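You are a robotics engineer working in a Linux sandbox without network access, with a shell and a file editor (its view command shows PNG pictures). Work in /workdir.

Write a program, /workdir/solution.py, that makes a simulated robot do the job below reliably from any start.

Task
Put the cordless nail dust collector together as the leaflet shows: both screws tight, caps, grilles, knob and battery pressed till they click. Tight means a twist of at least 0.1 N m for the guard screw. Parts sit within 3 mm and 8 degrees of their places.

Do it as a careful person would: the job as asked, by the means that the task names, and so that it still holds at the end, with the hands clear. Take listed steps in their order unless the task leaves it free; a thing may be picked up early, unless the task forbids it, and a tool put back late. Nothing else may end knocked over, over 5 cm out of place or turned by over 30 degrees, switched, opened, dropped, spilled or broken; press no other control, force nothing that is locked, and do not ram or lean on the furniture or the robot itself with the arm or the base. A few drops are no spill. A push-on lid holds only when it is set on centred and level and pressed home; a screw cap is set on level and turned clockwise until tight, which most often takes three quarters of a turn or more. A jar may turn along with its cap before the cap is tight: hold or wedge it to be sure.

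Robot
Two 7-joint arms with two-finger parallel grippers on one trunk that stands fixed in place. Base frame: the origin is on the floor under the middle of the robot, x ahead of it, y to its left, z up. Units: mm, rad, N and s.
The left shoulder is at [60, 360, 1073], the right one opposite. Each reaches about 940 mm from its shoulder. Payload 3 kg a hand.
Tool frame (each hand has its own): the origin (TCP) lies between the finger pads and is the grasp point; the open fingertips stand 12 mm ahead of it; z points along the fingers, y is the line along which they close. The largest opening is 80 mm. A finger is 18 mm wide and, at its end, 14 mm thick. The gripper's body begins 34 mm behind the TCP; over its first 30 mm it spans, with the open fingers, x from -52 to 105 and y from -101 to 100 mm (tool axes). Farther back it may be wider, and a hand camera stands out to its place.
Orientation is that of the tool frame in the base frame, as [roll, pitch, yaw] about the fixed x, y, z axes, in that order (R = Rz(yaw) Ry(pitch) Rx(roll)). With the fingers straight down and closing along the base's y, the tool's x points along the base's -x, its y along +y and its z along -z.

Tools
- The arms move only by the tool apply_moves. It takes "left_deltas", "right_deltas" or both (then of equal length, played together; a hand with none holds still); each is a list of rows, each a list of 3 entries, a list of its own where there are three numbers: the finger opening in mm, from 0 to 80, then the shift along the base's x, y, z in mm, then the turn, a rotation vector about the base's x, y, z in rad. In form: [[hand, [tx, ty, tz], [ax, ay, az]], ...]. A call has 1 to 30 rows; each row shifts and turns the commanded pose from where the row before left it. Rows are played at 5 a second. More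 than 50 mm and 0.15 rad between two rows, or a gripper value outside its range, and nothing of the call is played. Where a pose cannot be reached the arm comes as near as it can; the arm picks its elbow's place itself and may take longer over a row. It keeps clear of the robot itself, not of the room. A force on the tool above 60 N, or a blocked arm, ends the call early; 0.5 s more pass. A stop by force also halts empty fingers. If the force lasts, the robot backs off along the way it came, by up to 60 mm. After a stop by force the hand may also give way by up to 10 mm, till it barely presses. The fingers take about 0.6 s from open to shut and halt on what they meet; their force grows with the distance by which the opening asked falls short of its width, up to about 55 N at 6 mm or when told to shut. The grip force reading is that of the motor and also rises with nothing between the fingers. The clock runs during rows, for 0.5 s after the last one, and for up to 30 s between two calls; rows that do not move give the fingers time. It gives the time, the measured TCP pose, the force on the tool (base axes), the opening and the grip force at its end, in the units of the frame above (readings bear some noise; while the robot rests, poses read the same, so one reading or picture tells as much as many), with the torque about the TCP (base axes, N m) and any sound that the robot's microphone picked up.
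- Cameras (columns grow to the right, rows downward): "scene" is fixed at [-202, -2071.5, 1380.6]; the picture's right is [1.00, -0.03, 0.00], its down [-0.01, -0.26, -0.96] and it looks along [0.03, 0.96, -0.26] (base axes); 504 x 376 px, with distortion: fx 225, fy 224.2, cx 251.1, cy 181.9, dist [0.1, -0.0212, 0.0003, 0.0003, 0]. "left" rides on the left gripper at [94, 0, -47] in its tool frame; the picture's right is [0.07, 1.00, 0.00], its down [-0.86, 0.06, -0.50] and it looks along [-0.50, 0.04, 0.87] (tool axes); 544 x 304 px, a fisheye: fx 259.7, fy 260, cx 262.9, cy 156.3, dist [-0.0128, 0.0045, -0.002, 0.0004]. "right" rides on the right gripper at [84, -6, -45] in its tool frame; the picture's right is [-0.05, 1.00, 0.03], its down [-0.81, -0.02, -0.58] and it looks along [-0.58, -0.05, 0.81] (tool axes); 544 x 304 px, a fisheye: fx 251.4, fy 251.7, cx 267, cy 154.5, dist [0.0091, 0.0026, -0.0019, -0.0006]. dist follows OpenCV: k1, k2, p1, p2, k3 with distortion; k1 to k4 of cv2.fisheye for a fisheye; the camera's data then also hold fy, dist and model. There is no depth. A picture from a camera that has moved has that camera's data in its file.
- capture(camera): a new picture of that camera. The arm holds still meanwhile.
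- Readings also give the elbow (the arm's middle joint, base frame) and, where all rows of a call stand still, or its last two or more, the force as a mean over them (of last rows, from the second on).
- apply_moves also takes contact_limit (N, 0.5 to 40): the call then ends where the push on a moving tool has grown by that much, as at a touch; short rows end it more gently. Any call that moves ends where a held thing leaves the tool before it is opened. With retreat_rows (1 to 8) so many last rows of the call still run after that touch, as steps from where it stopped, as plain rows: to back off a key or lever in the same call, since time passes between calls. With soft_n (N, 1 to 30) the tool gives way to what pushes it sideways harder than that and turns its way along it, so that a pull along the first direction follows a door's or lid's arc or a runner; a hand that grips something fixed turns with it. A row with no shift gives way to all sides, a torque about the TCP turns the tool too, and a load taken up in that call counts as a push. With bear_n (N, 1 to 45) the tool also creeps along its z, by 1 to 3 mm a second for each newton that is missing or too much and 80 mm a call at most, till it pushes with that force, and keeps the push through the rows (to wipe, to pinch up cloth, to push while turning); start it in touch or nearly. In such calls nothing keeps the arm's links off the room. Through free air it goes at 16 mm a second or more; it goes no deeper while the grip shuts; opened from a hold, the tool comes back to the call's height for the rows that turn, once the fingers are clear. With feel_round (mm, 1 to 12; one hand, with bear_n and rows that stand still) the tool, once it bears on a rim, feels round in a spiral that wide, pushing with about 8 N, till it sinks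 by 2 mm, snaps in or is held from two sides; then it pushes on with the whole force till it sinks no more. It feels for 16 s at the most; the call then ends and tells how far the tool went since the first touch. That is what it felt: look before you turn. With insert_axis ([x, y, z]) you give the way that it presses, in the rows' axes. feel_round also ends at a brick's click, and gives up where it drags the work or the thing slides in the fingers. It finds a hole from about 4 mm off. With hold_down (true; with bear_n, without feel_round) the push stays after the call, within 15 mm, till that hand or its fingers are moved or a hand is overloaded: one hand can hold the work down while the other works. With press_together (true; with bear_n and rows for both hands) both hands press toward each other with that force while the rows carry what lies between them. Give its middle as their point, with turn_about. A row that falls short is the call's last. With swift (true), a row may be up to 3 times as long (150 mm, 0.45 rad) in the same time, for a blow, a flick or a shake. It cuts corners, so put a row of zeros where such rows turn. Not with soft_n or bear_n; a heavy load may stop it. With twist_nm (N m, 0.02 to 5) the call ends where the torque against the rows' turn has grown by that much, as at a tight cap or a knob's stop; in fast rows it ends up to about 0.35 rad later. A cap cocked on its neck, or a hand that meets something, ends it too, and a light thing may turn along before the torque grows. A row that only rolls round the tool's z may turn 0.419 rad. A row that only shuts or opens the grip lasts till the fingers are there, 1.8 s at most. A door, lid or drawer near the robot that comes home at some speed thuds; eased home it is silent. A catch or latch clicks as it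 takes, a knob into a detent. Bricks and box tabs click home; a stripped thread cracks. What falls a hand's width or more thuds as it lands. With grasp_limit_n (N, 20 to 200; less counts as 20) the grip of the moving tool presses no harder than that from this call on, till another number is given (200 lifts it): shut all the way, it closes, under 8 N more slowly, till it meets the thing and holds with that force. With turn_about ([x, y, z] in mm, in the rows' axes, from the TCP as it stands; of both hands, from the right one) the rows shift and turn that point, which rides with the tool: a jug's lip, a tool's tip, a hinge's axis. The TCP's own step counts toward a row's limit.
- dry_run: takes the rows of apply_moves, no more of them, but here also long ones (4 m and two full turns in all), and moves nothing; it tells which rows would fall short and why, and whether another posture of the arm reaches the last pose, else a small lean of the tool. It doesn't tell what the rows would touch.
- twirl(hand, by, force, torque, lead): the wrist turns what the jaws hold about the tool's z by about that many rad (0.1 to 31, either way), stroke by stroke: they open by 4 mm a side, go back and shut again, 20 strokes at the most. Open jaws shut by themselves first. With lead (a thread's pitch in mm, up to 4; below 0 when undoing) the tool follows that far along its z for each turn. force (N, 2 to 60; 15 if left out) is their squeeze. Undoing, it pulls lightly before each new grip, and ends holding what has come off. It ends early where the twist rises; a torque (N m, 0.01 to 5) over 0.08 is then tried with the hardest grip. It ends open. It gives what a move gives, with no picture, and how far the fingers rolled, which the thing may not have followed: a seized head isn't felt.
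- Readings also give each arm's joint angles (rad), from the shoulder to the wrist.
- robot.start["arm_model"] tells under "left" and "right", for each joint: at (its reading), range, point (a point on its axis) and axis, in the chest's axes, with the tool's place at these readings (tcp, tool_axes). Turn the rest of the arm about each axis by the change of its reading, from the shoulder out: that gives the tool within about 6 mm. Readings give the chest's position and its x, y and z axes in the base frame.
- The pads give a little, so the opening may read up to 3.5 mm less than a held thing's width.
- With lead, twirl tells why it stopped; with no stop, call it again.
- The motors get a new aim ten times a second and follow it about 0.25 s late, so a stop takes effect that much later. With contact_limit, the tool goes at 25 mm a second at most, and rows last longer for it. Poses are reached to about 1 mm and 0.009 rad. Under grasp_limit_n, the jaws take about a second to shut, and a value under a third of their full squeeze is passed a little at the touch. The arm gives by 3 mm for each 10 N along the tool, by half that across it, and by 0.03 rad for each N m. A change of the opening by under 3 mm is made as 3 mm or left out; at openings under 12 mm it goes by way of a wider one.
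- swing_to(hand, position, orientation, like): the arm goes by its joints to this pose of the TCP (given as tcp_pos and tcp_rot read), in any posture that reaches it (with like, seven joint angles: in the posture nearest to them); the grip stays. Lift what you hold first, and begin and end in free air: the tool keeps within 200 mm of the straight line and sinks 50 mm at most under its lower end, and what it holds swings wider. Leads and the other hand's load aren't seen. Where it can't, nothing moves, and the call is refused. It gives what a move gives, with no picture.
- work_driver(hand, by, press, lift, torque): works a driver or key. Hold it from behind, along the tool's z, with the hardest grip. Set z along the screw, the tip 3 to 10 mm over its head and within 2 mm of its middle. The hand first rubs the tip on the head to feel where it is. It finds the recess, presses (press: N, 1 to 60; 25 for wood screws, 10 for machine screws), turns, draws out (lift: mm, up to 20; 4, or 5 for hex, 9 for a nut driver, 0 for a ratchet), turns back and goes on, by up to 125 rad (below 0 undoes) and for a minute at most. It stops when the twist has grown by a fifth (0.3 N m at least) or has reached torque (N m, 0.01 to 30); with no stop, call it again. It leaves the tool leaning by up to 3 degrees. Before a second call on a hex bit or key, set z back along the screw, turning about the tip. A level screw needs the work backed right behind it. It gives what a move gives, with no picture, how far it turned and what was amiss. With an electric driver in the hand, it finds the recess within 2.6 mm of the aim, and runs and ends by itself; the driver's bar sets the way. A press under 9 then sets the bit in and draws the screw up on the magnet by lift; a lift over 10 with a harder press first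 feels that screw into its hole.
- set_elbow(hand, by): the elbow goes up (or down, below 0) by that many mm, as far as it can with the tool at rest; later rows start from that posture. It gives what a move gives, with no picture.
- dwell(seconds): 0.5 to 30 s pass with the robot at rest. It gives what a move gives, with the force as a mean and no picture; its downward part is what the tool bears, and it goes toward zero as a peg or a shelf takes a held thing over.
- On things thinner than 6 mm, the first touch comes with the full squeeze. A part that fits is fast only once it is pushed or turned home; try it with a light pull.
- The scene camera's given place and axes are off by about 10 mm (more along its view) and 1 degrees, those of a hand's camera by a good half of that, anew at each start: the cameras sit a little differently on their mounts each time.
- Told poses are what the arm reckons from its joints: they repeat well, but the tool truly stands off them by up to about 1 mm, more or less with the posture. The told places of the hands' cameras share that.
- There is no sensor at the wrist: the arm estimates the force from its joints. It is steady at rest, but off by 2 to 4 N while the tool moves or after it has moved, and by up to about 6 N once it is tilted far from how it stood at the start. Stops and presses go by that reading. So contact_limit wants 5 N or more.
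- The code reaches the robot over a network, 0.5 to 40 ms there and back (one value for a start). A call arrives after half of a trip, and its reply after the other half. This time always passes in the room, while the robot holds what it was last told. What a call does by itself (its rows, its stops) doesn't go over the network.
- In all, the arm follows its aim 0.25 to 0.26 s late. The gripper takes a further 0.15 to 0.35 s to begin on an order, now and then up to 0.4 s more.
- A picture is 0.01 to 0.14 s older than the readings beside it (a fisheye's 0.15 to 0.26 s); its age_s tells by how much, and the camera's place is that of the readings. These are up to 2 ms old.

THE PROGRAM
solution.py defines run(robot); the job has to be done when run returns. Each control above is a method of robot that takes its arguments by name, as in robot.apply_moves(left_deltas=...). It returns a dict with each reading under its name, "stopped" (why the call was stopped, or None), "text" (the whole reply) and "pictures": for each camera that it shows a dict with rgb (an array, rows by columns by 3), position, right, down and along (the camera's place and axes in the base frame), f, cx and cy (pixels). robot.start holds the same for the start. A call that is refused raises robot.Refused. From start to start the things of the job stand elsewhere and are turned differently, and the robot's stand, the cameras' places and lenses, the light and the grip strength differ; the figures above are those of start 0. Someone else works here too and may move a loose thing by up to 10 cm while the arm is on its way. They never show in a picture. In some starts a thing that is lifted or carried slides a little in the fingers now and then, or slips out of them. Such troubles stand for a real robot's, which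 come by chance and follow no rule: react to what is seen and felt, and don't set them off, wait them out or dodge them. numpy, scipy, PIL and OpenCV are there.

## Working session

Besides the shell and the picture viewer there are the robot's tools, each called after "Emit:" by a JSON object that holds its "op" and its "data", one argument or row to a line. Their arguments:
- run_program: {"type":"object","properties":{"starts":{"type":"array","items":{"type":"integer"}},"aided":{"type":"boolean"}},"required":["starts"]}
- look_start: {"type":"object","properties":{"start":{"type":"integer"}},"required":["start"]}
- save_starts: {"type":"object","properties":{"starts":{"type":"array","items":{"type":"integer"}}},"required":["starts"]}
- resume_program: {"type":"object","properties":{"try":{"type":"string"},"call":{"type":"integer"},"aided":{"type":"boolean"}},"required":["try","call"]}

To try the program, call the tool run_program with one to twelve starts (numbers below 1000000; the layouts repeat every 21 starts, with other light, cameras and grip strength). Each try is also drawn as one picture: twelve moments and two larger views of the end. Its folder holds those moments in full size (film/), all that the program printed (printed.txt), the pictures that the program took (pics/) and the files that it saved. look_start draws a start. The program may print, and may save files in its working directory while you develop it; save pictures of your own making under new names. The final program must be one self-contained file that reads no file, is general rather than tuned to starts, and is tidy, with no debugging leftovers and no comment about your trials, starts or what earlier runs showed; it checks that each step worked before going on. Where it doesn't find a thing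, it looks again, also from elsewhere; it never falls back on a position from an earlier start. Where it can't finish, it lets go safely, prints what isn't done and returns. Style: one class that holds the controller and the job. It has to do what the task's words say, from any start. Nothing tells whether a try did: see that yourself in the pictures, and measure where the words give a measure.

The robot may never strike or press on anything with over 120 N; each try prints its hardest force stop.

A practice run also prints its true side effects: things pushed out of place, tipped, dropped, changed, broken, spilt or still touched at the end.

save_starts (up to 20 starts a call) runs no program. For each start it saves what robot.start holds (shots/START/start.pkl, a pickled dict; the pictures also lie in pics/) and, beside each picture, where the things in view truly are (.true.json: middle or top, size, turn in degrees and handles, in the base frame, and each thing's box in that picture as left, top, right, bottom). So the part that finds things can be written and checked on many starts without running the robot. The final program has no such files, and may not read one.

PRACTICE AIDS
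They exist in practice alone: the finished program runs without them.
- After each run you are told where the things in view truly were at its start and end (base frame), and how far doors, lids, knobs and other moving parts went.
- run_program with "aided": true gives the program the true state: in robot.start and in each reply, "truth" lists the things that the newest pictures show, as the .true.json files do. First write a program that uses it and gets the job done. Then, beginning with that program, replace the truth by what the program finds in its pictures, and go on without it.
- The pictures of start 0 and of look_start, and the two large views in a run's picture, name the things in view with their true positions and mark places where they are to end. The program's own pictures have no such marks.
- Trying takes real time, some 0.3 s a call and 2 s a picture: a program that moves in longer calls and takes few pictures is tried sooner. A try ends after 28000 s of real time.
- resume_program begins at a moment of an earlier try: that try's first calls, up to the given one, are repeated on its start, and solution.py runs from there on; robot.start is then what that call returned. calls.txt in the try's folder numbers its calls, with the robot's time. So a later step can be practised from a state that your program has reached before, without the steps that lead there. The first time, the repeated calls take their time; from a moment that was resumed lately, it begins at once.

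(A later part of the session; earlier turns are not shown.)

```bash
cd /workdir && sed -n 1300,1680p solution.py
```

```text
    # ------------------------------------------------------------ what stands where

    def assembly(self):
        """The shape of the housing with the parts that are on it."""
        return joined([(SHAPES['housing'], np.zeros(3))] + [(p.kind.form, p.seat[:3, 3]) for p in self.parts if p.fitted])

    def loose(self, *without):
        away = [id(part) for part in (*without, *(hand.load for hand in self.hands))]
        return [part for part in self.parts if not part.fitted and id(part) not in away]

    def things(self, *without):
        fixed = [(self.assembly(), self.housing), (SHAPES['blocks'], self.board), (SHAPES['leaflet'], self.leaflet)]
        return [(form, pose) for form, pose in fixed if pose is not None] + [(p.kind.form, p.pose) for p in self.loose(*without)]

    def terrain(self, *without):
        things = self.things(*without) + [(SHAPES['board'], self.board)] if self.board is not None else []
        key = [(form.hull.sum(), pose.round(1).tolist()) for form, pose in things]
        if key != self.map.key:
            self.map = Record(key=key, terrain=make_terrain(things, self.board[2, 3] + TABLE if things else 0))
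        return self.map.terrain

    def bare_board(self):
        return make_terrain([(SHAPES['board'], self.board)], self.board[2, 3] + TABLE)

    def drawn(self):
        """How far the board has been drawn toward the robot."""
        return (inverse(self.board) @ self.places['board'])[0, 3]

    def ceiling(self):
        """A height that no loose part reaches."""
        return self.shoulders[0][2] - 150 if self.board is None else self.board[2, 3] + 8

    # ------------------------------------------------------------ looking

    def look(self, hand):
        picture = self.robot.capture(camera=hand.name)['pictures'][hand.name]
        return make_view(picture, hand, self.read(hand, 'width'))

    def look_from(self, hand, tool, alone=True):
        hand.opening = 80
        self.travel(hand, tool, alone)
        return self.look(hand)

    def overview(self):
        """Finds the housing roughly."""
        for hand, y in ((self.hands[1], -130), (self.hands[0], 60), (self.hands[1], -300), (self.hands[0], 250)):
            view = self.look_from(hand, shift(560, y, hand.shoulder[2] - 15) @ DOWN)
            fit = find_housing(view, hand.shoulder[2] - 300)
            if fit.share > .4:
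                self.housing = self.board = levelled(fit.pose)
                self.leaflet = find_leaflet([view], self.housing)
                return
        raise Setback('the housing is not to be seen')

    def look_around(self, hand):
        """Pictures of the hand's half of the board from the front, the side and the back."""
        tools = [self.board @ shift(x, y * hand.side, z) @ turn(Z, -yaw * hand.side) @ turn(Y, pitch) @ DOWN
                 for x, y, z, yaw, pitch in SURVEY]
        return [self.look_from(hand, within_reach(self.terrain(), hand.shoulder, tool)) for tool in tools]

    def touch(self, point, hands, leeway=5):
        """Sets the shut fingertips of one of the hands down on the point. Tells that hand, and the height that it feels."""
        plan = pressing(self.terrain(), [h.shoulder for h in hands], point, [h.aim for h in hands])
        hand = hands[self.feasible(plan).arm]
        hand.opening = 0
        self.travel(hand, shift(0, 0, leeway + 15) @ plan.choice)
        if self.lower(hand, leeway + 12) < 2:
            self.lower(hand, 9, stride=1.2, limit=6)
        return hand, point[2] + (self.tool(hand) - plan.choice)[2, 3]

    def survey(self):
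        """Measures the housing with each hand, sets both to the same frame, and finds all other things."""
        self.overview()
        views = []
        for hand in self.hands[::-1]:
            own = [self.look_from(hand, self.board @ shift(-170, 150 * hand.side, 250) @ DOWN)] + self.look_around(hand)
            self.housing = calibrate(own, self.housing)[0]
            level = self.touch(carry(self.housing, (-62, 90 * hand.side, 0)), [hand])[1]
            felt = abs(level - self.housing[2, 3]) < 4
            self.housing, hand.correction = calibrate(own, self.housing, level if felt else None)
            if views:
                hand.offset = (self.board - self.housing)[:3, 3]
                hand.aim = shift(*hand.offset) @ hand.aim
            self.housing = self.board = shift(*hand.offset) @ self.housing
            views += [altered(view, camera=shift(*hand.offset) @ view.camera) for view in own]
        self.leaflet = find_leaflet(views, self.housing)
        self.places['board'] = self.board
        self.take_stock(views)

    def find_housing_again(self, views, height=.4):
        """Follows the housing, which stands loose on the board. Tells its pose as these views show it."""
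        for span, enough in ((5, .5), (36, .36), (105, .45)):
            fit = follow(views, self.assembly(), self.housing, (span, span, 0), spread(min(span / 3, 30), 1), (3, 3, height, .05, .05, 1))
            if fit.share > enough:
                self.housing = shift(0, 0, (self.board - fit.pose)[2, 3]) @ levelled(fit.pose)
                return levelled(fit.pose)
        raise Setback('the housing is not where it was')

    def look_again(self):
        """Looks over the whole board and finds everything anew."""
        views = [view for hand in sorted(self.hands, key=lambda hand: hand.aim[2, 3]) for view in self.look_around(hand)]
        self.find_housing_again(views[1:4] + views[6:9])
        poses = sweep(views, SHAPES['blocks'], [self.board @ turn(Z, a) for a in spread(2, .5)], lattice(spread(20, 1), spread(8, 1), [0]), 2)
        self.board = levelled(best_fit(views, SHAPES['board'], poses, (3, 3, .001, .001, .001, 1), screens=self.things()[:1]).pose)
        self.take_stock(views)

    def inspect(self, kind, spot, part=None):
        """The best fit of a part of the kind at the spot, seen from near, with the views that were taken."""
        ridge = ridge_of(part) if part else np.zeros(3)
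        plan = self.feasible(viewpoints(self.terrain(), self.shoulders, spot, kind.form.radius, self.ceiling(), ridge))
        views, things = [self.look_from(self.hands[plan.arm], tool) for tool in plan.choice], self.things(part)
        fit = examine(kind, views, self.board, things, self.bare_board(), spot, 9 if kind.small else 20)
        if fit.share < CLEAR:
            taken = [p.fitted for p in self.parts if p.kind is kind]
            seats = [self.housing @ seat for number, seat in enumerate(kind.seats, 1) if number not in taken]
            fit = max(altered(fit, evidence=1.15 * fit.evidence),
                      examine(kind, views, self.board, things, self.terrain(part), spot, 20),
                      *[fit_in_seat(kind, views, seat, things) for seat in seats if length((seat[:3, 3] - spot)[:2]) < 20],
                      key=lambda fit: fit.evidence)
        doubtful = fit.share < CLEAR or settled(kind, fit.pose, self.board) is fit.pose
        if doubtful and not kind.small and purity(kind, views, fit.pose) > .3:
            fit = fit_askew(kind, views, things, fit)
        if kind is BATTERY:
            fit.pose = label_up(views, fit.pose, things)
        return altered(fit, views=views)

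    def spots_below(self, kind, views, count):
        area = (PLAN[..., 0] > self.drawn() - 211) | (np.abs(PLAN[..., :2]) < (172, 442)).all(-1)
        area &= carry(inverse(self.leaflet) @ self.board, PLAN)[..., 2] > 0
        return likely_spots(kind, views, self.board, self.things(), area, count)

    def spots_on_housing(self, kind, views, count):
        others = self.things()[1:] + [(kind.form, self.housing @ p.seat) for p in self.parts if p.kind is kind and p.fitted]
        area = (np.abs(PLAN[..., :2]) < (100, 140)).all(-1)
        return likely_spots(kind, views, self.housing @ shift(0, 0, -BOARD), others, area, count)

    def glance(self, kind, views, former):
        """The pose of a new part of the kind, if the views show one plainly. former: where such parts were before."""
        spots, terrain = [] if kind.form.shiny else former + self.spots_below(kind, views, 6 if kind.small else 2), self.bare_board()
        fits = [examine(kind, views, self.board, self.things(), terrain, spot, 9 if kind.small else 20) for spot in spots]
        gone = [middle_of(part) for part in self.vanished if part.kind is kind]
        fits = sorted((fit for fit in fits if all(length(carry(fit.pose, kind.form.middle) - spot) > 15 for spot in gone)),
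                      key=lambda fit: -fit.evidence)
        return fits[0].pose if fits and fits[0].share > SURE else None

    def search(self, kind, views, former):
        """The pose of a new part of the kind, if a close look at the likely spots finds one."""
        best, tried = Record(pose=None, share=LIKELY), []
        while best.share < SURE and len(tried) < (9 if kind.small else 4):
            lists = [former] + [spots(kind, views, len(tried) + 3) for spots in (self.spots_below, self.spots_on_housing)]
            ranking = [(rank + handicap + min([length(spot - old) / 50 for old in former] + [4]), spot)
                       for spots, handicap in zip(lists, (0, 0, 2 if former else 7)) for rank, spot in enumerate(spots)
                       if all(length(spot - old) > 12 for old in tried)]
            if not ranking:
                break
            tried.append(min(ranking, key=lambda entry: entry[0])[1])
            with suppress(Setback):
                fit = self.inspect(kind, tried[-1])
                best, views = max(best, fit, key=lambda fit: fit.share), views + fit.views
        return best.pose

    def missing(self):
        return [kind for kind in SEARCH_ORDER if sum(part.kind is kind for part in self.parts) < max(len(kind.seats), 1)]

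    def take_stock(self, views):
        """Finds all loose parts: first those in plain sight, then those that take a search."""
        former, self.parts = self.loose(), [part for part in self.parts if part.fitted]
        for finder in (self.glance, self.search):
            for kind in SEARCH_ORDER:
                while any(kind is other for other in self.missing()):
                    pose = finder(kind, views, [middle_of(old) for old in former if old.kind is kind and all(
                        length(middle_of(old) - middle_of(part)) > 10 for part in self.loose() if part.kind is kind)])
                    if pose is None:
                        break
                    self.parts.append(Record(kind=kind, pose=settled(kind, pose, self.board), fitted=None, missed=False, tight=0))

    def count_parts(self):
        for kind in SEARCH_ORDER:
            self.available(kind)

    def available(self, kind):
        if any(kind is other for other in self.missing()):
            raise Setback(f'a {kind.name} is nowhere to be seen')
        return [part for part in self.loose() if part.kind is kind]

    def locate(self, part):
        """Measures where the part lies; a second time if it turns out to lie elsewhere or another way."""
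        for _ in range(2):
            spot, ridge = middle_of(part), ridge_of(part)
            fit = self.inspect(part.kind, spot, part)
            if fit.share < LIKELY:
                self.vanished.append(part)
                raise Setback('it is no longer there')
            part.pose = settled(part.kind, fit.pose, self.board)
            if length(middle_of(part) - spot) < 12 and abs(ridge_of(part) @ ridge) > length(ridge_of(part)) - .4:
                break

    def see_load(self, hand, views):
        """Measures how the part sits between the fingers."""
        part, form = hand.load, hand.load.kind.form
        views = [altered(v, camera=inverse(v.tool) @ v.camera, screens=[(v.screens[0][0], np.eye(4))]) for v in views]
        fit = refine(views, form, part.held, (2, .5, .5, 1, 3, 1))
        if fit.extent > 20 and fit.share < .6:
            poses = sweep(views, form, [turn(Y, a) @ part.held for a in spread(24, 4)], lattice(spread(10, .6), [0], spread(10, .6)), 3)
            slid = best_fit(views, form, poses, (2, .5, 2, 1, 3, 1))
            fit = slid if slid.share > max(fit.share + .15, LIKELY) and slid.evidence > fit.evidence else fit
        if fit.share > .25:
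            part.held = fit.pose

    # ------------------------------------------------------------ picking and placing

    def pick(self, part, hop):
        """Takes the part as the hop says. Tells the hand."""
        hand, grip, pose = self.hands[hop.arm], hop.grip, hop.start
        tool, form = pose @ grip.tool, part.kind.form
        self.doubts[part.kind.name][hop.arm, hop.way] += 5
        up = way_out(tool)
        hand.opening = min(grip.width + SPARE + angle_between(pose[:3, 2], part.pose[:3, 2]) / 3, 80)
        self.travel(hand, shift(*32 * up) @ tool)
        there = refine([self.look(hand)], form, part.pose, (2, 2, .5, .5, .5, 2), screens=nearby(self.things(part), pose[:3, 3], 150))
        if there.extent > 25 and there.share < .3:
            raise Setback('it is no longer there')
        if self.lower(hand, 32, up=up) > 3.5:
            self.lift(hand, 25, up)
            raise Setback('the fingers met something')
        self.set_fingers(hand, 0, grasp_limit_n=200)
        if abs(self.read(hand, 'width') + 1 - grip.width) > (4 if hop.stop.seat else min(grip.width - 3, 8)):
            self.let_go(hand)
            raise Setback('the grip missed')
        part.held = twist(untwist(inverse(self.tool(hand)) @ tool) * (1, 0, 1, 0, 1, 0)) @ inverse(grip.tool)
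        hand.load, part.pose = part, pose
        self.doubts[part.kind.name][hop.arm, hop.way] -= 4
        width = self.read(hand, 'width')
        self.lift(hand, 24)
        if hop.stop.seat and self.read(hand, 'width') < width - 2.5:
            raise Setback('it has slid in the fingers')
        return hand

    def let_go(self, hand, nudge=None):
        hand.load = None
        self.set_fingers(hand, max(self.read(hand, 'width') + SPARE, 16))
        if nudge is not None:
            self.move(hand, shift(*nudge) @ hand.aim, stride=4)
        self.lift(hand, 24, way_out(hand.aim))

    def set_down(self, hand, landing, pose):
        """Lowers the load to its landing and lets it go, so that it comes to rest at the pose.

        The wrist rest takes a nudge to tip over.
        """
        self.travel(hand, shift(0, 0, 28) @ landing @ inverse(hand.load.held))
        if self.lower(hand, 24) > 3 or self.lower(hand, 4.5, stride=1.5, limit=6) > 7:
            self.lift(hand, 20)
            raise Setback('the spot is taken')
        hand.load.pose = pose
        self.let_go(hand, 46 * np.cross(np.cross(landing[:3, 2], pose[:3, 2]), Z) if hand.load.kind is REST else None)

    def put_down(self, hand, wanted):
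        """Sets the load down at the wanted pose if the hand can, or else on a free spot."""
        kind, terrain = hand.load.kind, self.terrain()
        options = [(landing @ spin, s) for s in [stop(wanted)] + relays(kind, terrain, self.board)
                   for landing in s.landings for spin in (kind.spins if s.pose is wanted else HALF_TURNS)]
        landings = np.array([landing for landing, _ in options])
        costs = appraise(terrain, [hand.shoulder], landings @ inverse(hand.load.held), np.full(len(options), self.read(hand, 'width')),
                         carry_each(landings, kind.form.hull)[..., 2].min(1) - 3)
        landing, place = self.feasible(cheapest(costs + [2 * s.cost for _, s in options], options)).choice
        self.set_down(hand, landing, place.pose)

    def hindrance(self, hull, avoid):
        """How much a part that is set aside with that hull is in the way, at the point to avoid or beside the screws."""
        gaps = [length(hull - point).min() for point in (avoid, *(self.housing @ SCREW.seats)[:, :3, 3])]
        return max(130 - min(gaps), 0) / 6 if gaps[0] > 70 else np.inf

    def plan(self, part, goal, without=None, avoid=None):
        """The next hop of the part on its way to the goal. With a point to avoid, the hop only sets it aside."""
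        kind, terrain, aside = part.kind, self.terrain(part, without), avoid is not None
        doubts = self.doubts.setdefault(kind.name, np.zeros((2, len(GRIPS[kind.name]))))
        hop = next_hop(kind, terrain, self.shoulders, part.pose, goal, [], doubts, aside)
        if hop.cost > RELAY_COST + 3:
            stops = relays(kind, terrain, self.board)
            for place in stops if aside else []:
                place.cost += self.hindrance(carry(place.pose, kind.form.hull), avoid)
            hop = next_hop(kind, terrain, self.shoulders, part.pose, goal, stops, doubts, aside)
        return hop

    def goal(self, kind, seat):
        """Where the fingers take a part. They cannot follow a grille down beside the guard's tab."""
        return stop(self.housing @ seat @ shift(0, 0, 3 * (kind is GRILLE)), seat=True)

    def set_aside(self, part, avoid, *waiting):
        """Moves a part to a free spot of the board, away from the point to avoid. The waiting parts stay put."""
        self.loosen(part)
        goal = self.goal(part.kind, part.kind.seats[0])
        hop = self.clear_for(lambda other: self.plan(part, goal, other, avoid), [middle_of(part)], part, *waiting)
        self.set_down(self.pick(part, hop), hop.end, hop.stop.pose)

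    def drag(self, part):
        """Drags the part a little toward more room with the shut fingertips. Tells whether that was possible."""
        plan = dragging(part.kind, self.terrain(part), self.shoulders, part.pose, self.board)
        if np.isfinite(plan.cost):
            top, stroke = carry(part.pose, part.kind.form.balance), plan.choice * (18 if part.kind in FLAT_TOPPED else 9)
            hand = self.touch(top - headroom(self.terrain(), 4, top) * Z - stroke / 3, self.hands)[0]
            self.press(hand, 8, self.tool(hand)[2, 3] - 3, ease=False)
            self.play((hand, self.rows(hand, steps(hand.aim, shift(*stroke) @ hand.aim, 3))), contact_limit=15)
            self.lift(hand, 30)
            part.pose = shift(*stroke / 2) @ part.pose
            self.locate(part)
        return np.isfinite(plan.cost)

    def ungraspable(self, part, *without):
        return np.isinf(self.pick_costs(part, self.terrain(part, *without), self.shoulders)).all()

    def loosen(self, part, may_draw=False):
        """Finds the part anew, and gives it room if fixed things or the screwdriver keep the hands from it."""
        self.locate(part)
        movable = [other for other in self.parts if other.kind is not DRIVER]
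        for _ in range(10):
            if not self.ungraspable(part, *movable):
                break
            if may_draw and self.draw_board():
                raise Setback('it lay out of reach')
            if not self.drag(part):
                break

    def clear_for(self, planner, points, *waiting):
        """The planner's plan; a part near one of the points that rules it out is first set aside."""
        def gap(other, point):
            return length(carry(other.pose, other.kind.form.hull) - point).min()

        plan = planner(None)
        if not np.isfinite(plan.cost) and len(waiting) < 3:
            others = [other for other in self.loose(*waiting) if other.kind is not DRIVER]
            near = [(other, point) for point in points for other in sorted(others, key=lambda other: gap(other, point))[:3]]
            culprits = [(other, point) for other, point in near if np.isfinite(planner(other).cost)]
            for other, point in (culprits or [pair for pair in near if gap(*pair) < 60])[:1]:
                self.set_aside(other, point, *waiting)
                plan = planner(None)
        return self.feasible(plan)

    def hand_over(self, giver):
        """Passes the wrist rest to the other hand, which takes it from the opposite side. Tells that hand."""
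        part, taker, back = giver.load, self.other(giver), shift(0, 0, -90)
        across = part.held @ shift(0, 0, 42) @ turn(X, 180) @ inverse(part.held)
        place = giver.shoulder * X + (500, 0, self.ceiling() + 190)
        offer, tool = self.feasible(meeting(self.terrain(), [giver.shoulder, taker.shoulder], place, across)).choice
        self.travel(giver, offer)
        taker.opening = 70
        self.travel(taker, tool @ back, alone=False)
        if self.lower(taker, 90, up=-tool[:3, 2]) < 3:
            self.set_fingers(taker, 0, grasp_limit_n=200)
        if abs(self.read(taker, 'width') - REST.breadth) < 4:
            part.held, taker.load = inverse(self.tool(taker)) @ self.tool(giver) @ part.held, part
        free = giver if taker.load else taker
        free.load = None
        self.set_fingers(free, 70)
        self.move(free, free.aim @ back, stride=20)
        return self.other(free)

    def fetch(self, part, goal):
        """Takes the part with a grip that leads to the goal, regripping as needed. Tells the hand and the landing."""
        for _ in range(6):
            self.loosen(part, may_draw=True)
            on_its_back = part.kind is REST and part.pose[2, 2] < -.7
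            hop = self.clear_for(lambda other: self.plan(part, stop(part.pose) if on_its_back else goal, other),
                                 [carry(part.pose, part.kind.form.balance), goal.pose[:3, 3]], part)
            hand = self.pick(part, hop)
            if hop.stop is goal:
                return hand, hop.end
            if on_its_back:
                self.put_down(self.hand_over(hand), part.pose)
            else:
                self.set_down(hand, hop.end, hop.stop.pose)
        raise Setback('it does not come to lie the right way')

    # ------------------------------------------------------------ putting parts in

    def insert(self, hand, seat):
        """Sets the load into its seat, which is given in the housing's frame, and lets it go."""
        part, kind = hand.load, hand.load.kind
        entry = kind.entry + (kind.seats[0] - seat)[2, 3]
        self.sounds.clear()
```

```bash
cd /workdir && sed -n 1680,2040p solution.py
```

```text
        self.sounds.clear()

        def tool_at(height):
            return housing @ shift(0, 0, height) @ seat @ inverse(part.held)

        def outside():
            return (self.tool(hand) - tool_at(entry - 2.5))[2, 3] > 0

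        for _ in range(3):
            housing, views = self.housing, []
            self.travel(hand, tool_at(entry + 30))
            for height in (6, 3):
                views.append(self.look(hand))
                self.see_load(hand, views)
                housing = self.find_housing_again([altered(v, screens=[*v.screens, (kind.form, v.tool @ part.held)]) for v in views])
                if not np.isfinite(crowding(self.terrain(), tool_at(4)[None], self.read(hand, 'width')[None] - 4)):
                    raise Setback('it has slid in the fingers')
                self.move(hand, tool_at(entry + height), stride=12)
            self.lower(hand, entry + 4, stride=2, limit=7)
            if (outside() or kind not in (FAN, GUARD, SCREW)) and not self.sounds:
                self.press(hand, 10 if kind is SCREW else 24 if kind is FILTER else 16, tool_at(-1)[2, 3])
            if outside():
                self.feel_round(hand)
            if not outside():
                part.pose = housing @ seat
                return self.let_go(hand)
            self.lift(hand, 12)
        raise Setback('it does not go in')

    def sits_in(self, part, seat):
        """Whether the part lies in the seat, or on its way into it."""
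        kind, pose = part.kind, inverse(self.housing @ seat) @ part.pose
        return (length(pose[:2, 3]) < 3 and pose[2, 3] < kind.entry + 1.5 and angle_between(pose[:3, 2], Z) < 12
                and (kind.turned or abs(pose[1, 0]) < .1))

    def check_seat(self, part, hand, seat):
        """Looks whether the part that the hand has just let go is in the seat."""
        view, form = self.look(hand), part.kind.form
        part.pose = self.find_housing_again([altered(view, screens=[*view.screens, (form, self.housing @ seat)])]) @ seat
        fit = fit_in_seat(part.kind, [view], part.pose, self.things()[:1])
        part.pose = fit.pose
        if fit.extent > 20 and (fit.share < .25 or not self.sits_in(part, seat)):
            raise Setback('it is not in its seat')

    def miss(self, part):
        """A part that is not felt in its seat has to be taken anew if that happens twice."""
        self.jammed = part.missed
        part.fitted, part.missed = None if part.missed else part.fitted, not part.missed
        raise Setback('it is not in its seat')

    def unclicked(self, kind):
        return kind.clicks and self.sounds[-1:] not in (['snap'], ['click'])

    def press_home(self, part):
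        """Presses the part down from above, and feels and listens whether it is home.

        A part that hangs high above its catch is only eased down, since a hard push would end in a blow.
        """
        kind, top = part.kind, carry(self.housing @ part.seat, part.kind.height * Z)
        hand, level = self.touch(top, self.hands, kind.entry)
        home, catch = self.tool(hand)[2, 3] + top[2] - level, kind.entry if kind in (FILTER, BATTERY) else 3
        if level > top[2] + catch and self.press(hand, 20, home + catch) > home + catch:
            self.feel_round(hand)
        proud = self.tool(hand)[2, 3] - home
        if proud < catch and (self.unclicked(kind) or kind in (FILTER, REST)):
            proud = self.press(hand, 54 if kind.clicks else 30, home - 5) - home
        if 1 < proud < catch:
            proud = self.press(hand, 30 if kind is CAP else 48, home + .3) - home
        self.move(hand, shift(0, 0, 30) @ hand.aim)
        if not -4.5 < proud < 2:
            self.miss(part)
        if self.unclicked(kind):
            raise Setback('it has not clicked')

    def mount(self, kind, number):
        """Fetches a part of the kind and makes it fast in the seat of that number."""
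        seat = kind.seats[number - 1]
        part = next((part for part in self.parts if part.kind is kind
                     and (part.fitted == number or not part.fitted and not self.jammed and self.sits_in(part, seat))), None)
        if part is None:
            for other in self.loose():
                if other.kind is not kind and (np.abs(carry(inverse(self.housing), middle_of(other))[:2]) < (80, 120)).all():
                    self.set_aside(other, middle_of(other))
            parts, goal = self.available(kind), self.goal(kind, seat)
            part = min(parts, key=lambda part: len(parts) > 1 and min(self.plan(part, goal).cost, 40)
                       - middle_of(part) @ (0, np.sign(seat[1, 3]) / 200, .3))
            hand, landing = self.fetch(part, goal)
            self.jammed = False
            self.insert(hand, levelled(inverse(self.housing) @ landing))
            self.check_seat(part, hand, seat)
        if not part.fitted:
            part.fitted, part.seat = number, seat
        if kind is SCREW:
            self.run_down(part)
        elif kind is not FAN:
            self.press_home(part)

    # ------------------------------------------------------------ the screws

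    def roll(self, hand, angle, sink):
        """Rolls the wrist clockwise while it sinks, opens the fingers, and rolls back above the guard's collars."""
        start, end, shares = hand.aim, shift(0, 0, -sink) @ hand.aim, np.linspace(0, 1, int(angle / 23.6) + 2)
        self.play((hand, self.rows(hand, [shift(0, 0, -sink * share) @ start @ turn(Z, angle * share) for share in shares[1:]])))
        self.set_fingers(hand, 17)
        self.play((hand, self.rows(hand, [shift(0, 0, 7) @ end @ turn(Z, angle * share) for share in (1, *shares[::-1], 0)])))
        self.lower(hand, 7)

    def run_down(self, screw):
        """Turns the screw down with the fingers until its head lies on the guard.

        The fingers open only where they stand alongside the guard's collars.
        """
        for tolerance, squeeze in ((.45, 20), (.45, 30), (1, 40), (1, 40)):
            point = carry(self.housing, (*screw.seat[:2, 3], SCREW.height - THREAD))
            hand = min(self.hands, key=lambda hand: length(point - hand.shoulder))
            proud = self.touch(point, [hand], 10)[1] - point[2] if screw.seat[2, 3] else THREAD - 1
            if proud < -2.5 or proud > THREAD + 2:
                self.miss(screw)
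            if proud < tolerance:
                return
            yaws = [yaw for yaw in easy_yaw(hand.shoulder, point) + spread(141, 3) if abs(turn(Z, yaw)[:, 1] @ self.housing[:, 1]) < .67]
            hand.opening, screw.seat = 19, shift(*screw.seat[:2, 3], -THREAD)
            self.travel(hand, shift(*point + (proud + 9.3 + 16) * Z) @ turn(Z, yaws[-1]) @ DOWN)
            if self.lower(hand, 16, stride=3, limit=6) > 2:
                self.lift(hand, 20)
                raise Setback('the fingers met something')
            gain = PITCH * np.ptp(yaws) / 360
            for _ in np.arange(proud, -1 if proud > 2 else -.3, -gain):
                self.set_fingers(hand, 0, grasp_limit_n=squeeze)
                if abs(self.read(hand, 'width') - 10) > 2.5:
                    break
                self.roll(hand, np.ptp(yaws), gain * (self.tool(hand)[2, 3] > point[2] + 9.9))
            self.let_go(hand)
        raise Setback('it does not turn down')

    def head_of(self, screw):
        return self.housing @ screw.seat @ shift(0, 0, SCREW.height)

    def aim_driver(self, hand, screw, bearing):
        """Brings the screwdriver's tip over the screw while the other hand watches. Tells the tool's poses for a stroke."""
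        driver, watcher = hand.load, self.other(hand)
        head = self.head_of(screw)
        stroke = inverse(self.housing) @ self.feasible(driver_stroke(self.terrain(), hand.shoulder, head, driver.held, bearing)).choice
        self.travel(hand, self.housing @ shift(0, 0, 22) @ stroke[0] @ inverse(driver.held))
        first, second = self.feasible(onlooking(self.terrain(), watcher.shoulder, head[:3, 3], hand.aim)).choice
        views = [self.look_from(watcher, first, alone=False)]
        self.move(watcher, second)
        views.append(self.look(watcher))
        self.move(watcher, first)
        self.park(watcher)
        tool = self.tool(hand)
        poses = [tool @ turn(X, a) @ turn(Y, b) @ driver.held for a in spread(6, 1.2) for b in spread(14, 1.2)]
        poses = sweep(views, DRIVER.form, poses, lattice(spread(5, .6), spread(5, .6), spread(9, 1.5)), 6)
        fit = best_fit(views, DRIVER.form, poses, (5, 5, 3, 3, 3, .1), reaches=(2, 1.5))
        if fit.share < LIKELY or self.read(hand, 'width') < 29.5:
            raise Setback('the screwdriver has slid in the fingers')
        driver.held = inverse(tool) @ fit.pose
        return self.find_housing_again(views, height=3) @ stroke @ inverse(driver.held)

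    def torque_at(self, hand, tool):
        """Takes the tool to the pose. Tells the torque about the vertical, in N m; each reading is rather noisy."""
        self.play((hand, self.rows(hand, steps(hand.aim, tool))))
        return self.read(hand, 'moment')[2]

    def drive(self, hand, stroke):
        """Sets the screwdriver into the screw, makes the stroke and turns back.

        Tells 1 if the screw came up firm, and one half if it only was stiff at the end of the stroke.
        """
        self.move(hand, shift(0, 0, 14) @ stroke[0])
        self.lower(hand, 22, stride=2, limit=6)
        self.press(hand, 12, stroke[0][2, 3] - 8, ease=False)
        pressed, passed = shift(*(hand.aim - stroke[0])[:3, 3]), [stroke[0]]
        torques = [self.torque_at(hand, hand.aim) for _ in range(4)]
        for tool in (tool for ends in itertools.pairwise(stroke) for tool in steps(*ends)):
            torques.append(self.torque_at(hand, pressed @ tool))
            passed.append(tool)
            firm = np.mean(torques[-3:]) - np.convolve(torques[-18:], [.25] * 4, 'valid').min() > FIRM
            if firm or self.reading['stopped']:
                break
        self.torque_at(hand, pressed @ steps(passed[-1], passed[-2], swing=3)[0])
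        self.lift(hand, 14)
        free = [self.torque_at(hand, shift(0, 0, 4) @ hand.aim) for _ in range(4)]
        self.move(hand, *shift(0, 0, 24) @ passed[::-1])
        return (1 if firm else .5) * (np.mean(torques[-3:]) - np.mean(free) > TIGHT)

    def tighten(self):
        """Tightens both screws with the screwdriver, which the right hand holds crosswise while the left one watches."""
        driver, slack = self.available(DRIVER)[0], [part for part in self.parts if part.kind is SCREW and part.tight < 1]
        if 'driver' not in self.places:
            self.locate(driver)
            self.places['driver'] = inverse(self.board) @ driver.pose
        if slack:
            hand = self.fetch(driver, stop(self.head_of(slack[0]), seat=True, barred=[0]))[0]
            for screw in slack:
                for bearing in (55, 55, 35, 55, 15, 55):
                    if screw.tight < 1:
                        screw.tight += self.drive(hand, self.aim_driver(hand, screw, bearing))
                if screw.tight < 1:
                    raise Setback('a screw does not come tight')
            self.put_down(hand, self.board @ self.places['driver'])

    def lay_back_driver(self):
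        """Makes sure that the screwdriver lies where it lay."""
        driver, place = self.available(DRIVER)[0], self.board @ self.places['driver']
        for _ in range(3):
            self.locate(driver)
            if length(middle_of(driver) - carry(place, DRIVER.form.middle)) < 22 and angle_between(driver.pose[:3, 2], place[:3, 2]) < 16:
                return
            self.set_down(*self.fetch(driver, stop(place)), place)
        raise Setback('the screwdriver does not stay in its place')

    # ------------------------------------------------------------ bringing the work within reach

    def rides(self, part):
        """Whether the part lies on the board rather than on the table."""
        return inside(SHAPES['board'], self.board, [[*middle_of(part)[:2], self.board[2, 3] + BOARD - 5]])[0]

    def follow_board(self, motion):
        for part in filter(self.rides, self.loose()):
            part.pose = motion @ part.pose
        self.board = motion @ self.board
        return motion

    def together(self, goals, stride):
        """Takes both hands straight to their goals in the same time."""
        count = int(max(length((goal - hand.aim)[:3, 3]) for hand, goal in zip(self.hands, goals)) / stride) + 1
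        self.play(*[(hand, self.rows(hand, between(hand.aim, goal, count))) for hand, goal in zip(self.hands, goals)])

    def shove(self, direction, distance):
        """Pushes with both hands, stopping short of a hard push. Tells how far they got.

        An arm that pushes outward also bears down, so that push is aimed a little upward. A pull begins with
        one long stride, which takes along whatever teeters on the back edge before it falls.
        """
        starts, outward, aimed, gone, pushes = [hand.aim for hand in self.hands], direction[0] > 0, 0, 0, [0]
        while gone < distance - 1 and min(pushes[-4:]) < 48 and aimed < distance + 30:
            aimed += min(min((54 - pushes[-1]) / 4, 7) if aimed or outward else 55, distance + 2 - gone)
            self.together(shift(*aimed * direction + .25 * pushes[-1] * outward * Z) @ starts, 12)
            gone = np.mean([(self.tool(hand) - start)[:3, 3] @ direction for hand, start in zip(self.hands, starts)])
            pushes.append(max(length(self.read(hand, 'ft_force') - hand.unloaded) for hand in self.hands))
            if self.reading['stopped']:
                break
        return gone

    def slide_board(self, distance):
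        """Pushes the board away from the robot, or toward it, by its two blocks."""
        blocks, way = SHAPES['blocks'].solids[::-1], np.sign(distance)
        tools = [self.clear_for(lambda other: pushing(self.terrain(other), hand.shoulder, self.board, block, way),
                                [carry(self.board, block.hull.mean(0))]).choice for hand, block in zip(self.hands, blocks)]
        for hand, tool in zip(self.hands, tools):
            hand.opening = 0
            self.travel(hand, shift(0, 0, 40) @ tool, alone=hand is self.hands[0])
            if self.lower(hand, 40) > 3:
                raise Setback('the fingers met something')
        gone = way * max(self.shove(way * self.board[:3, 0], abs(distance) + 7) - 7, 0)
        self.housing = self.follow_board(shift(*self.board[:3, 0] * gone)) @ self.housing
        for step in (-4 * way * self.board[:3, 0], 50 * Z):
            self.together([shift(*step) @ self.tool(hand) for hand in self.hands], 15)
        reckoned = self.housing
        self.find_housing_again([self.look_from(self.hands[1], self.housing @ shift(-100, y, 160) @ DOWN) for y in (-70, 20)])
        self.follow_board(self.housing @ inverse(reckoned))
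        if abs(gone - distance) > 12:
            raise Setback('the board does not slide')

    def push_board_back(self):
        if abs(self.drawn()) > 12:
            self.slide_board(self.drawn())

    def pick_costs(self, part, terrain, shoulders):
        return (picks(part.kind, terrain, shoulders, part.pose)[0] + [grip.cost for grip in GRIPS[part.kind.name]]).min(1)

    def before_board(self, distance):
        """The parts that the board would push along the table if it were drawn nearer by the distance, or that might roll off it."""
        hulls = [(part, carry(inverse(self.board) @ part.pose, part.kind.form.hull)) for part in self.loose()]
        return [part for part, hull in hulls if distance and part.kind is not DRIVER and (
            ((hull[:, 0] < -168) & (hull[:, 0] > -185 - distance) & (hull[:, 2] < BOARD - 5)).any()
            or part.kind in (REST, SCREW) and self.rides(part) and hull[:, 0].mean() - part.kind.height < -170)]

    def draw_board(self):
        """Draws the board nearer if parts or seats lie at the end of the arms' reach. Tells how far."""
        distances = np.array([d for d in (0, 18, 30, 50, 70, 90, 110, 128) if d + self.drawn() < 130 or not d])
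        shoulders = [shoulder + (d - 6) * self.board[:3, 0] for d in distances for shoulder in self.shoulders]
        costs = np.interp(distances, (0, 90, 130), (0, 3, 9)) + 6 * (distances > 0) + [4 * len(self.before_board(d)) for d in distances]
        for part in filter(self.rides, self.loose()):
            if length((middle_of(part) - self.shoulders)[:, :2]).min() > 730:
                costs += np.minimum(self.pick_costs(part, self.terrain(part), shoulders), 40).reshape(-1, 2).min(1)
        for seat in SCREW.seats + KNOB.seats + BATTERY.seats:
            tool = self.housing @ shift(*seat[:2, 3], 30) @ DOWN
            efforts = np.reshape([strain(self.terrain(), shoulder, tool[None]) for shoulder in shoulders], (-1, 2)).min(1)
            costs += np.minimum(efforts, 5 if seat[0, 3] > 50 else 40)
        distance = distances[costs.argmin()]
        if distance:
            for part in self.before_board(distance):
                self.set_aside(part, carry(self.board, (-90, 310, BOARD)))
            self.slide_board(-distance)
        return distance

    def free_hemmed_parts(self):
        """Moves parts away from the housing that the parts put in before them would keep the hand from."""
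        for part in self.loose():
            if part.kind in PARTS[3:] and (np.abs(carry(inverse(self.housing), middle_of(part))[:2]) < (200, 230)).all():
                earlier = [(kind.form, self.housing @ seat) for kind in PARTS[:PARTS.index(part.kind)] for seat in kind.seats]
                fixed = self.things(*self.parts) + [(SHAPES['board'], self.board)]
                now, later = (self.pick_costs(part, make_terrain(things, self.board[2, 3] + TABLE), self.shoulders).min()
                              for things in (fixed, fixed + earlier))
                if later > now + 6:
                    self.set_aside(part, middle_of(part))

    # ------------------------------------------------------------ the job

    def empty_hands(self):
        """Puts whatever a hand holds back where it was taken, or else on a free spot."""
        for hand in self.hands:
            with suppress(Setback, self.robot.Refused):
                if hand.load and self.read(hand, 'width') < 2:
                    self.lose(hand)
                if hand.load:
                    self.put_down(hand, hand.load.pose)
            with suppress(Setback):
                if hand.load:
                    self.lower(hand, 300)
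                    self.let_go(hand)

    def persist(self, step, *arguments):
        """Does a step; after a setback, takes a new look at everything and tries again."""
        for attempt in range(ATTEMPTS):
            try:
                if attempt and self.places:
                    self.look_again()
                return step(*arguments)
            except (Setback, self.robot.Refused) as setback:
                reason = setback
                self.empty_hands()
        raise Setback(reason)

    def work_through(self, tasks):
        for number, (_, *step) in enumerate(tasks):
            try:
                self.doubts.clear()
                self.persist(*step)
            except Setback as setback:
                return print(f'Stopped because {setback}. Not done:', ', '.join(task[0] for task in tasks[number:]))

    def work(self):
        tasks = [('find the housing', self.survey), ('find the parts', self.count_parts),
                 ('draw the board nearer', self.draw_board), ('make room', self.free_hemmed_parts)]
        for kind in PARTS:
            tasks += [(f'fit {kind.name} {number + 1}', self.mount, kind, number + 1) for number in range(len(kind.seats))]
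            if kind is SCREW:
                tasks += [('tighten the screws', self.tighten), ('lay the screwdriver back', self.lay_back_driver)]
        self.work_through(tasks)
        if self.places:
            self.work_through([('push the board back', self.push_board_back)])
        self.work_through([(f'take the {hand.name} hand away', self.park, hand) for hand in self.hands])


def run(robot):
    Assembler(robot).work()
```

```bash
cd /workdir && cp solution.py dev/final_058.py && grep -nE "note\(|#D|truth|open\(|pickle|DEV|imwrite" solution.py; python3 -m pyflakes solution.py 2>/dev/null; python3 -c "import solution; print('import ok')"; df -h /workdir | tail -1; du -sh runs
```

```text
import ok
/dev/vda        252G   14G   68G  18% /
13G	runs
```

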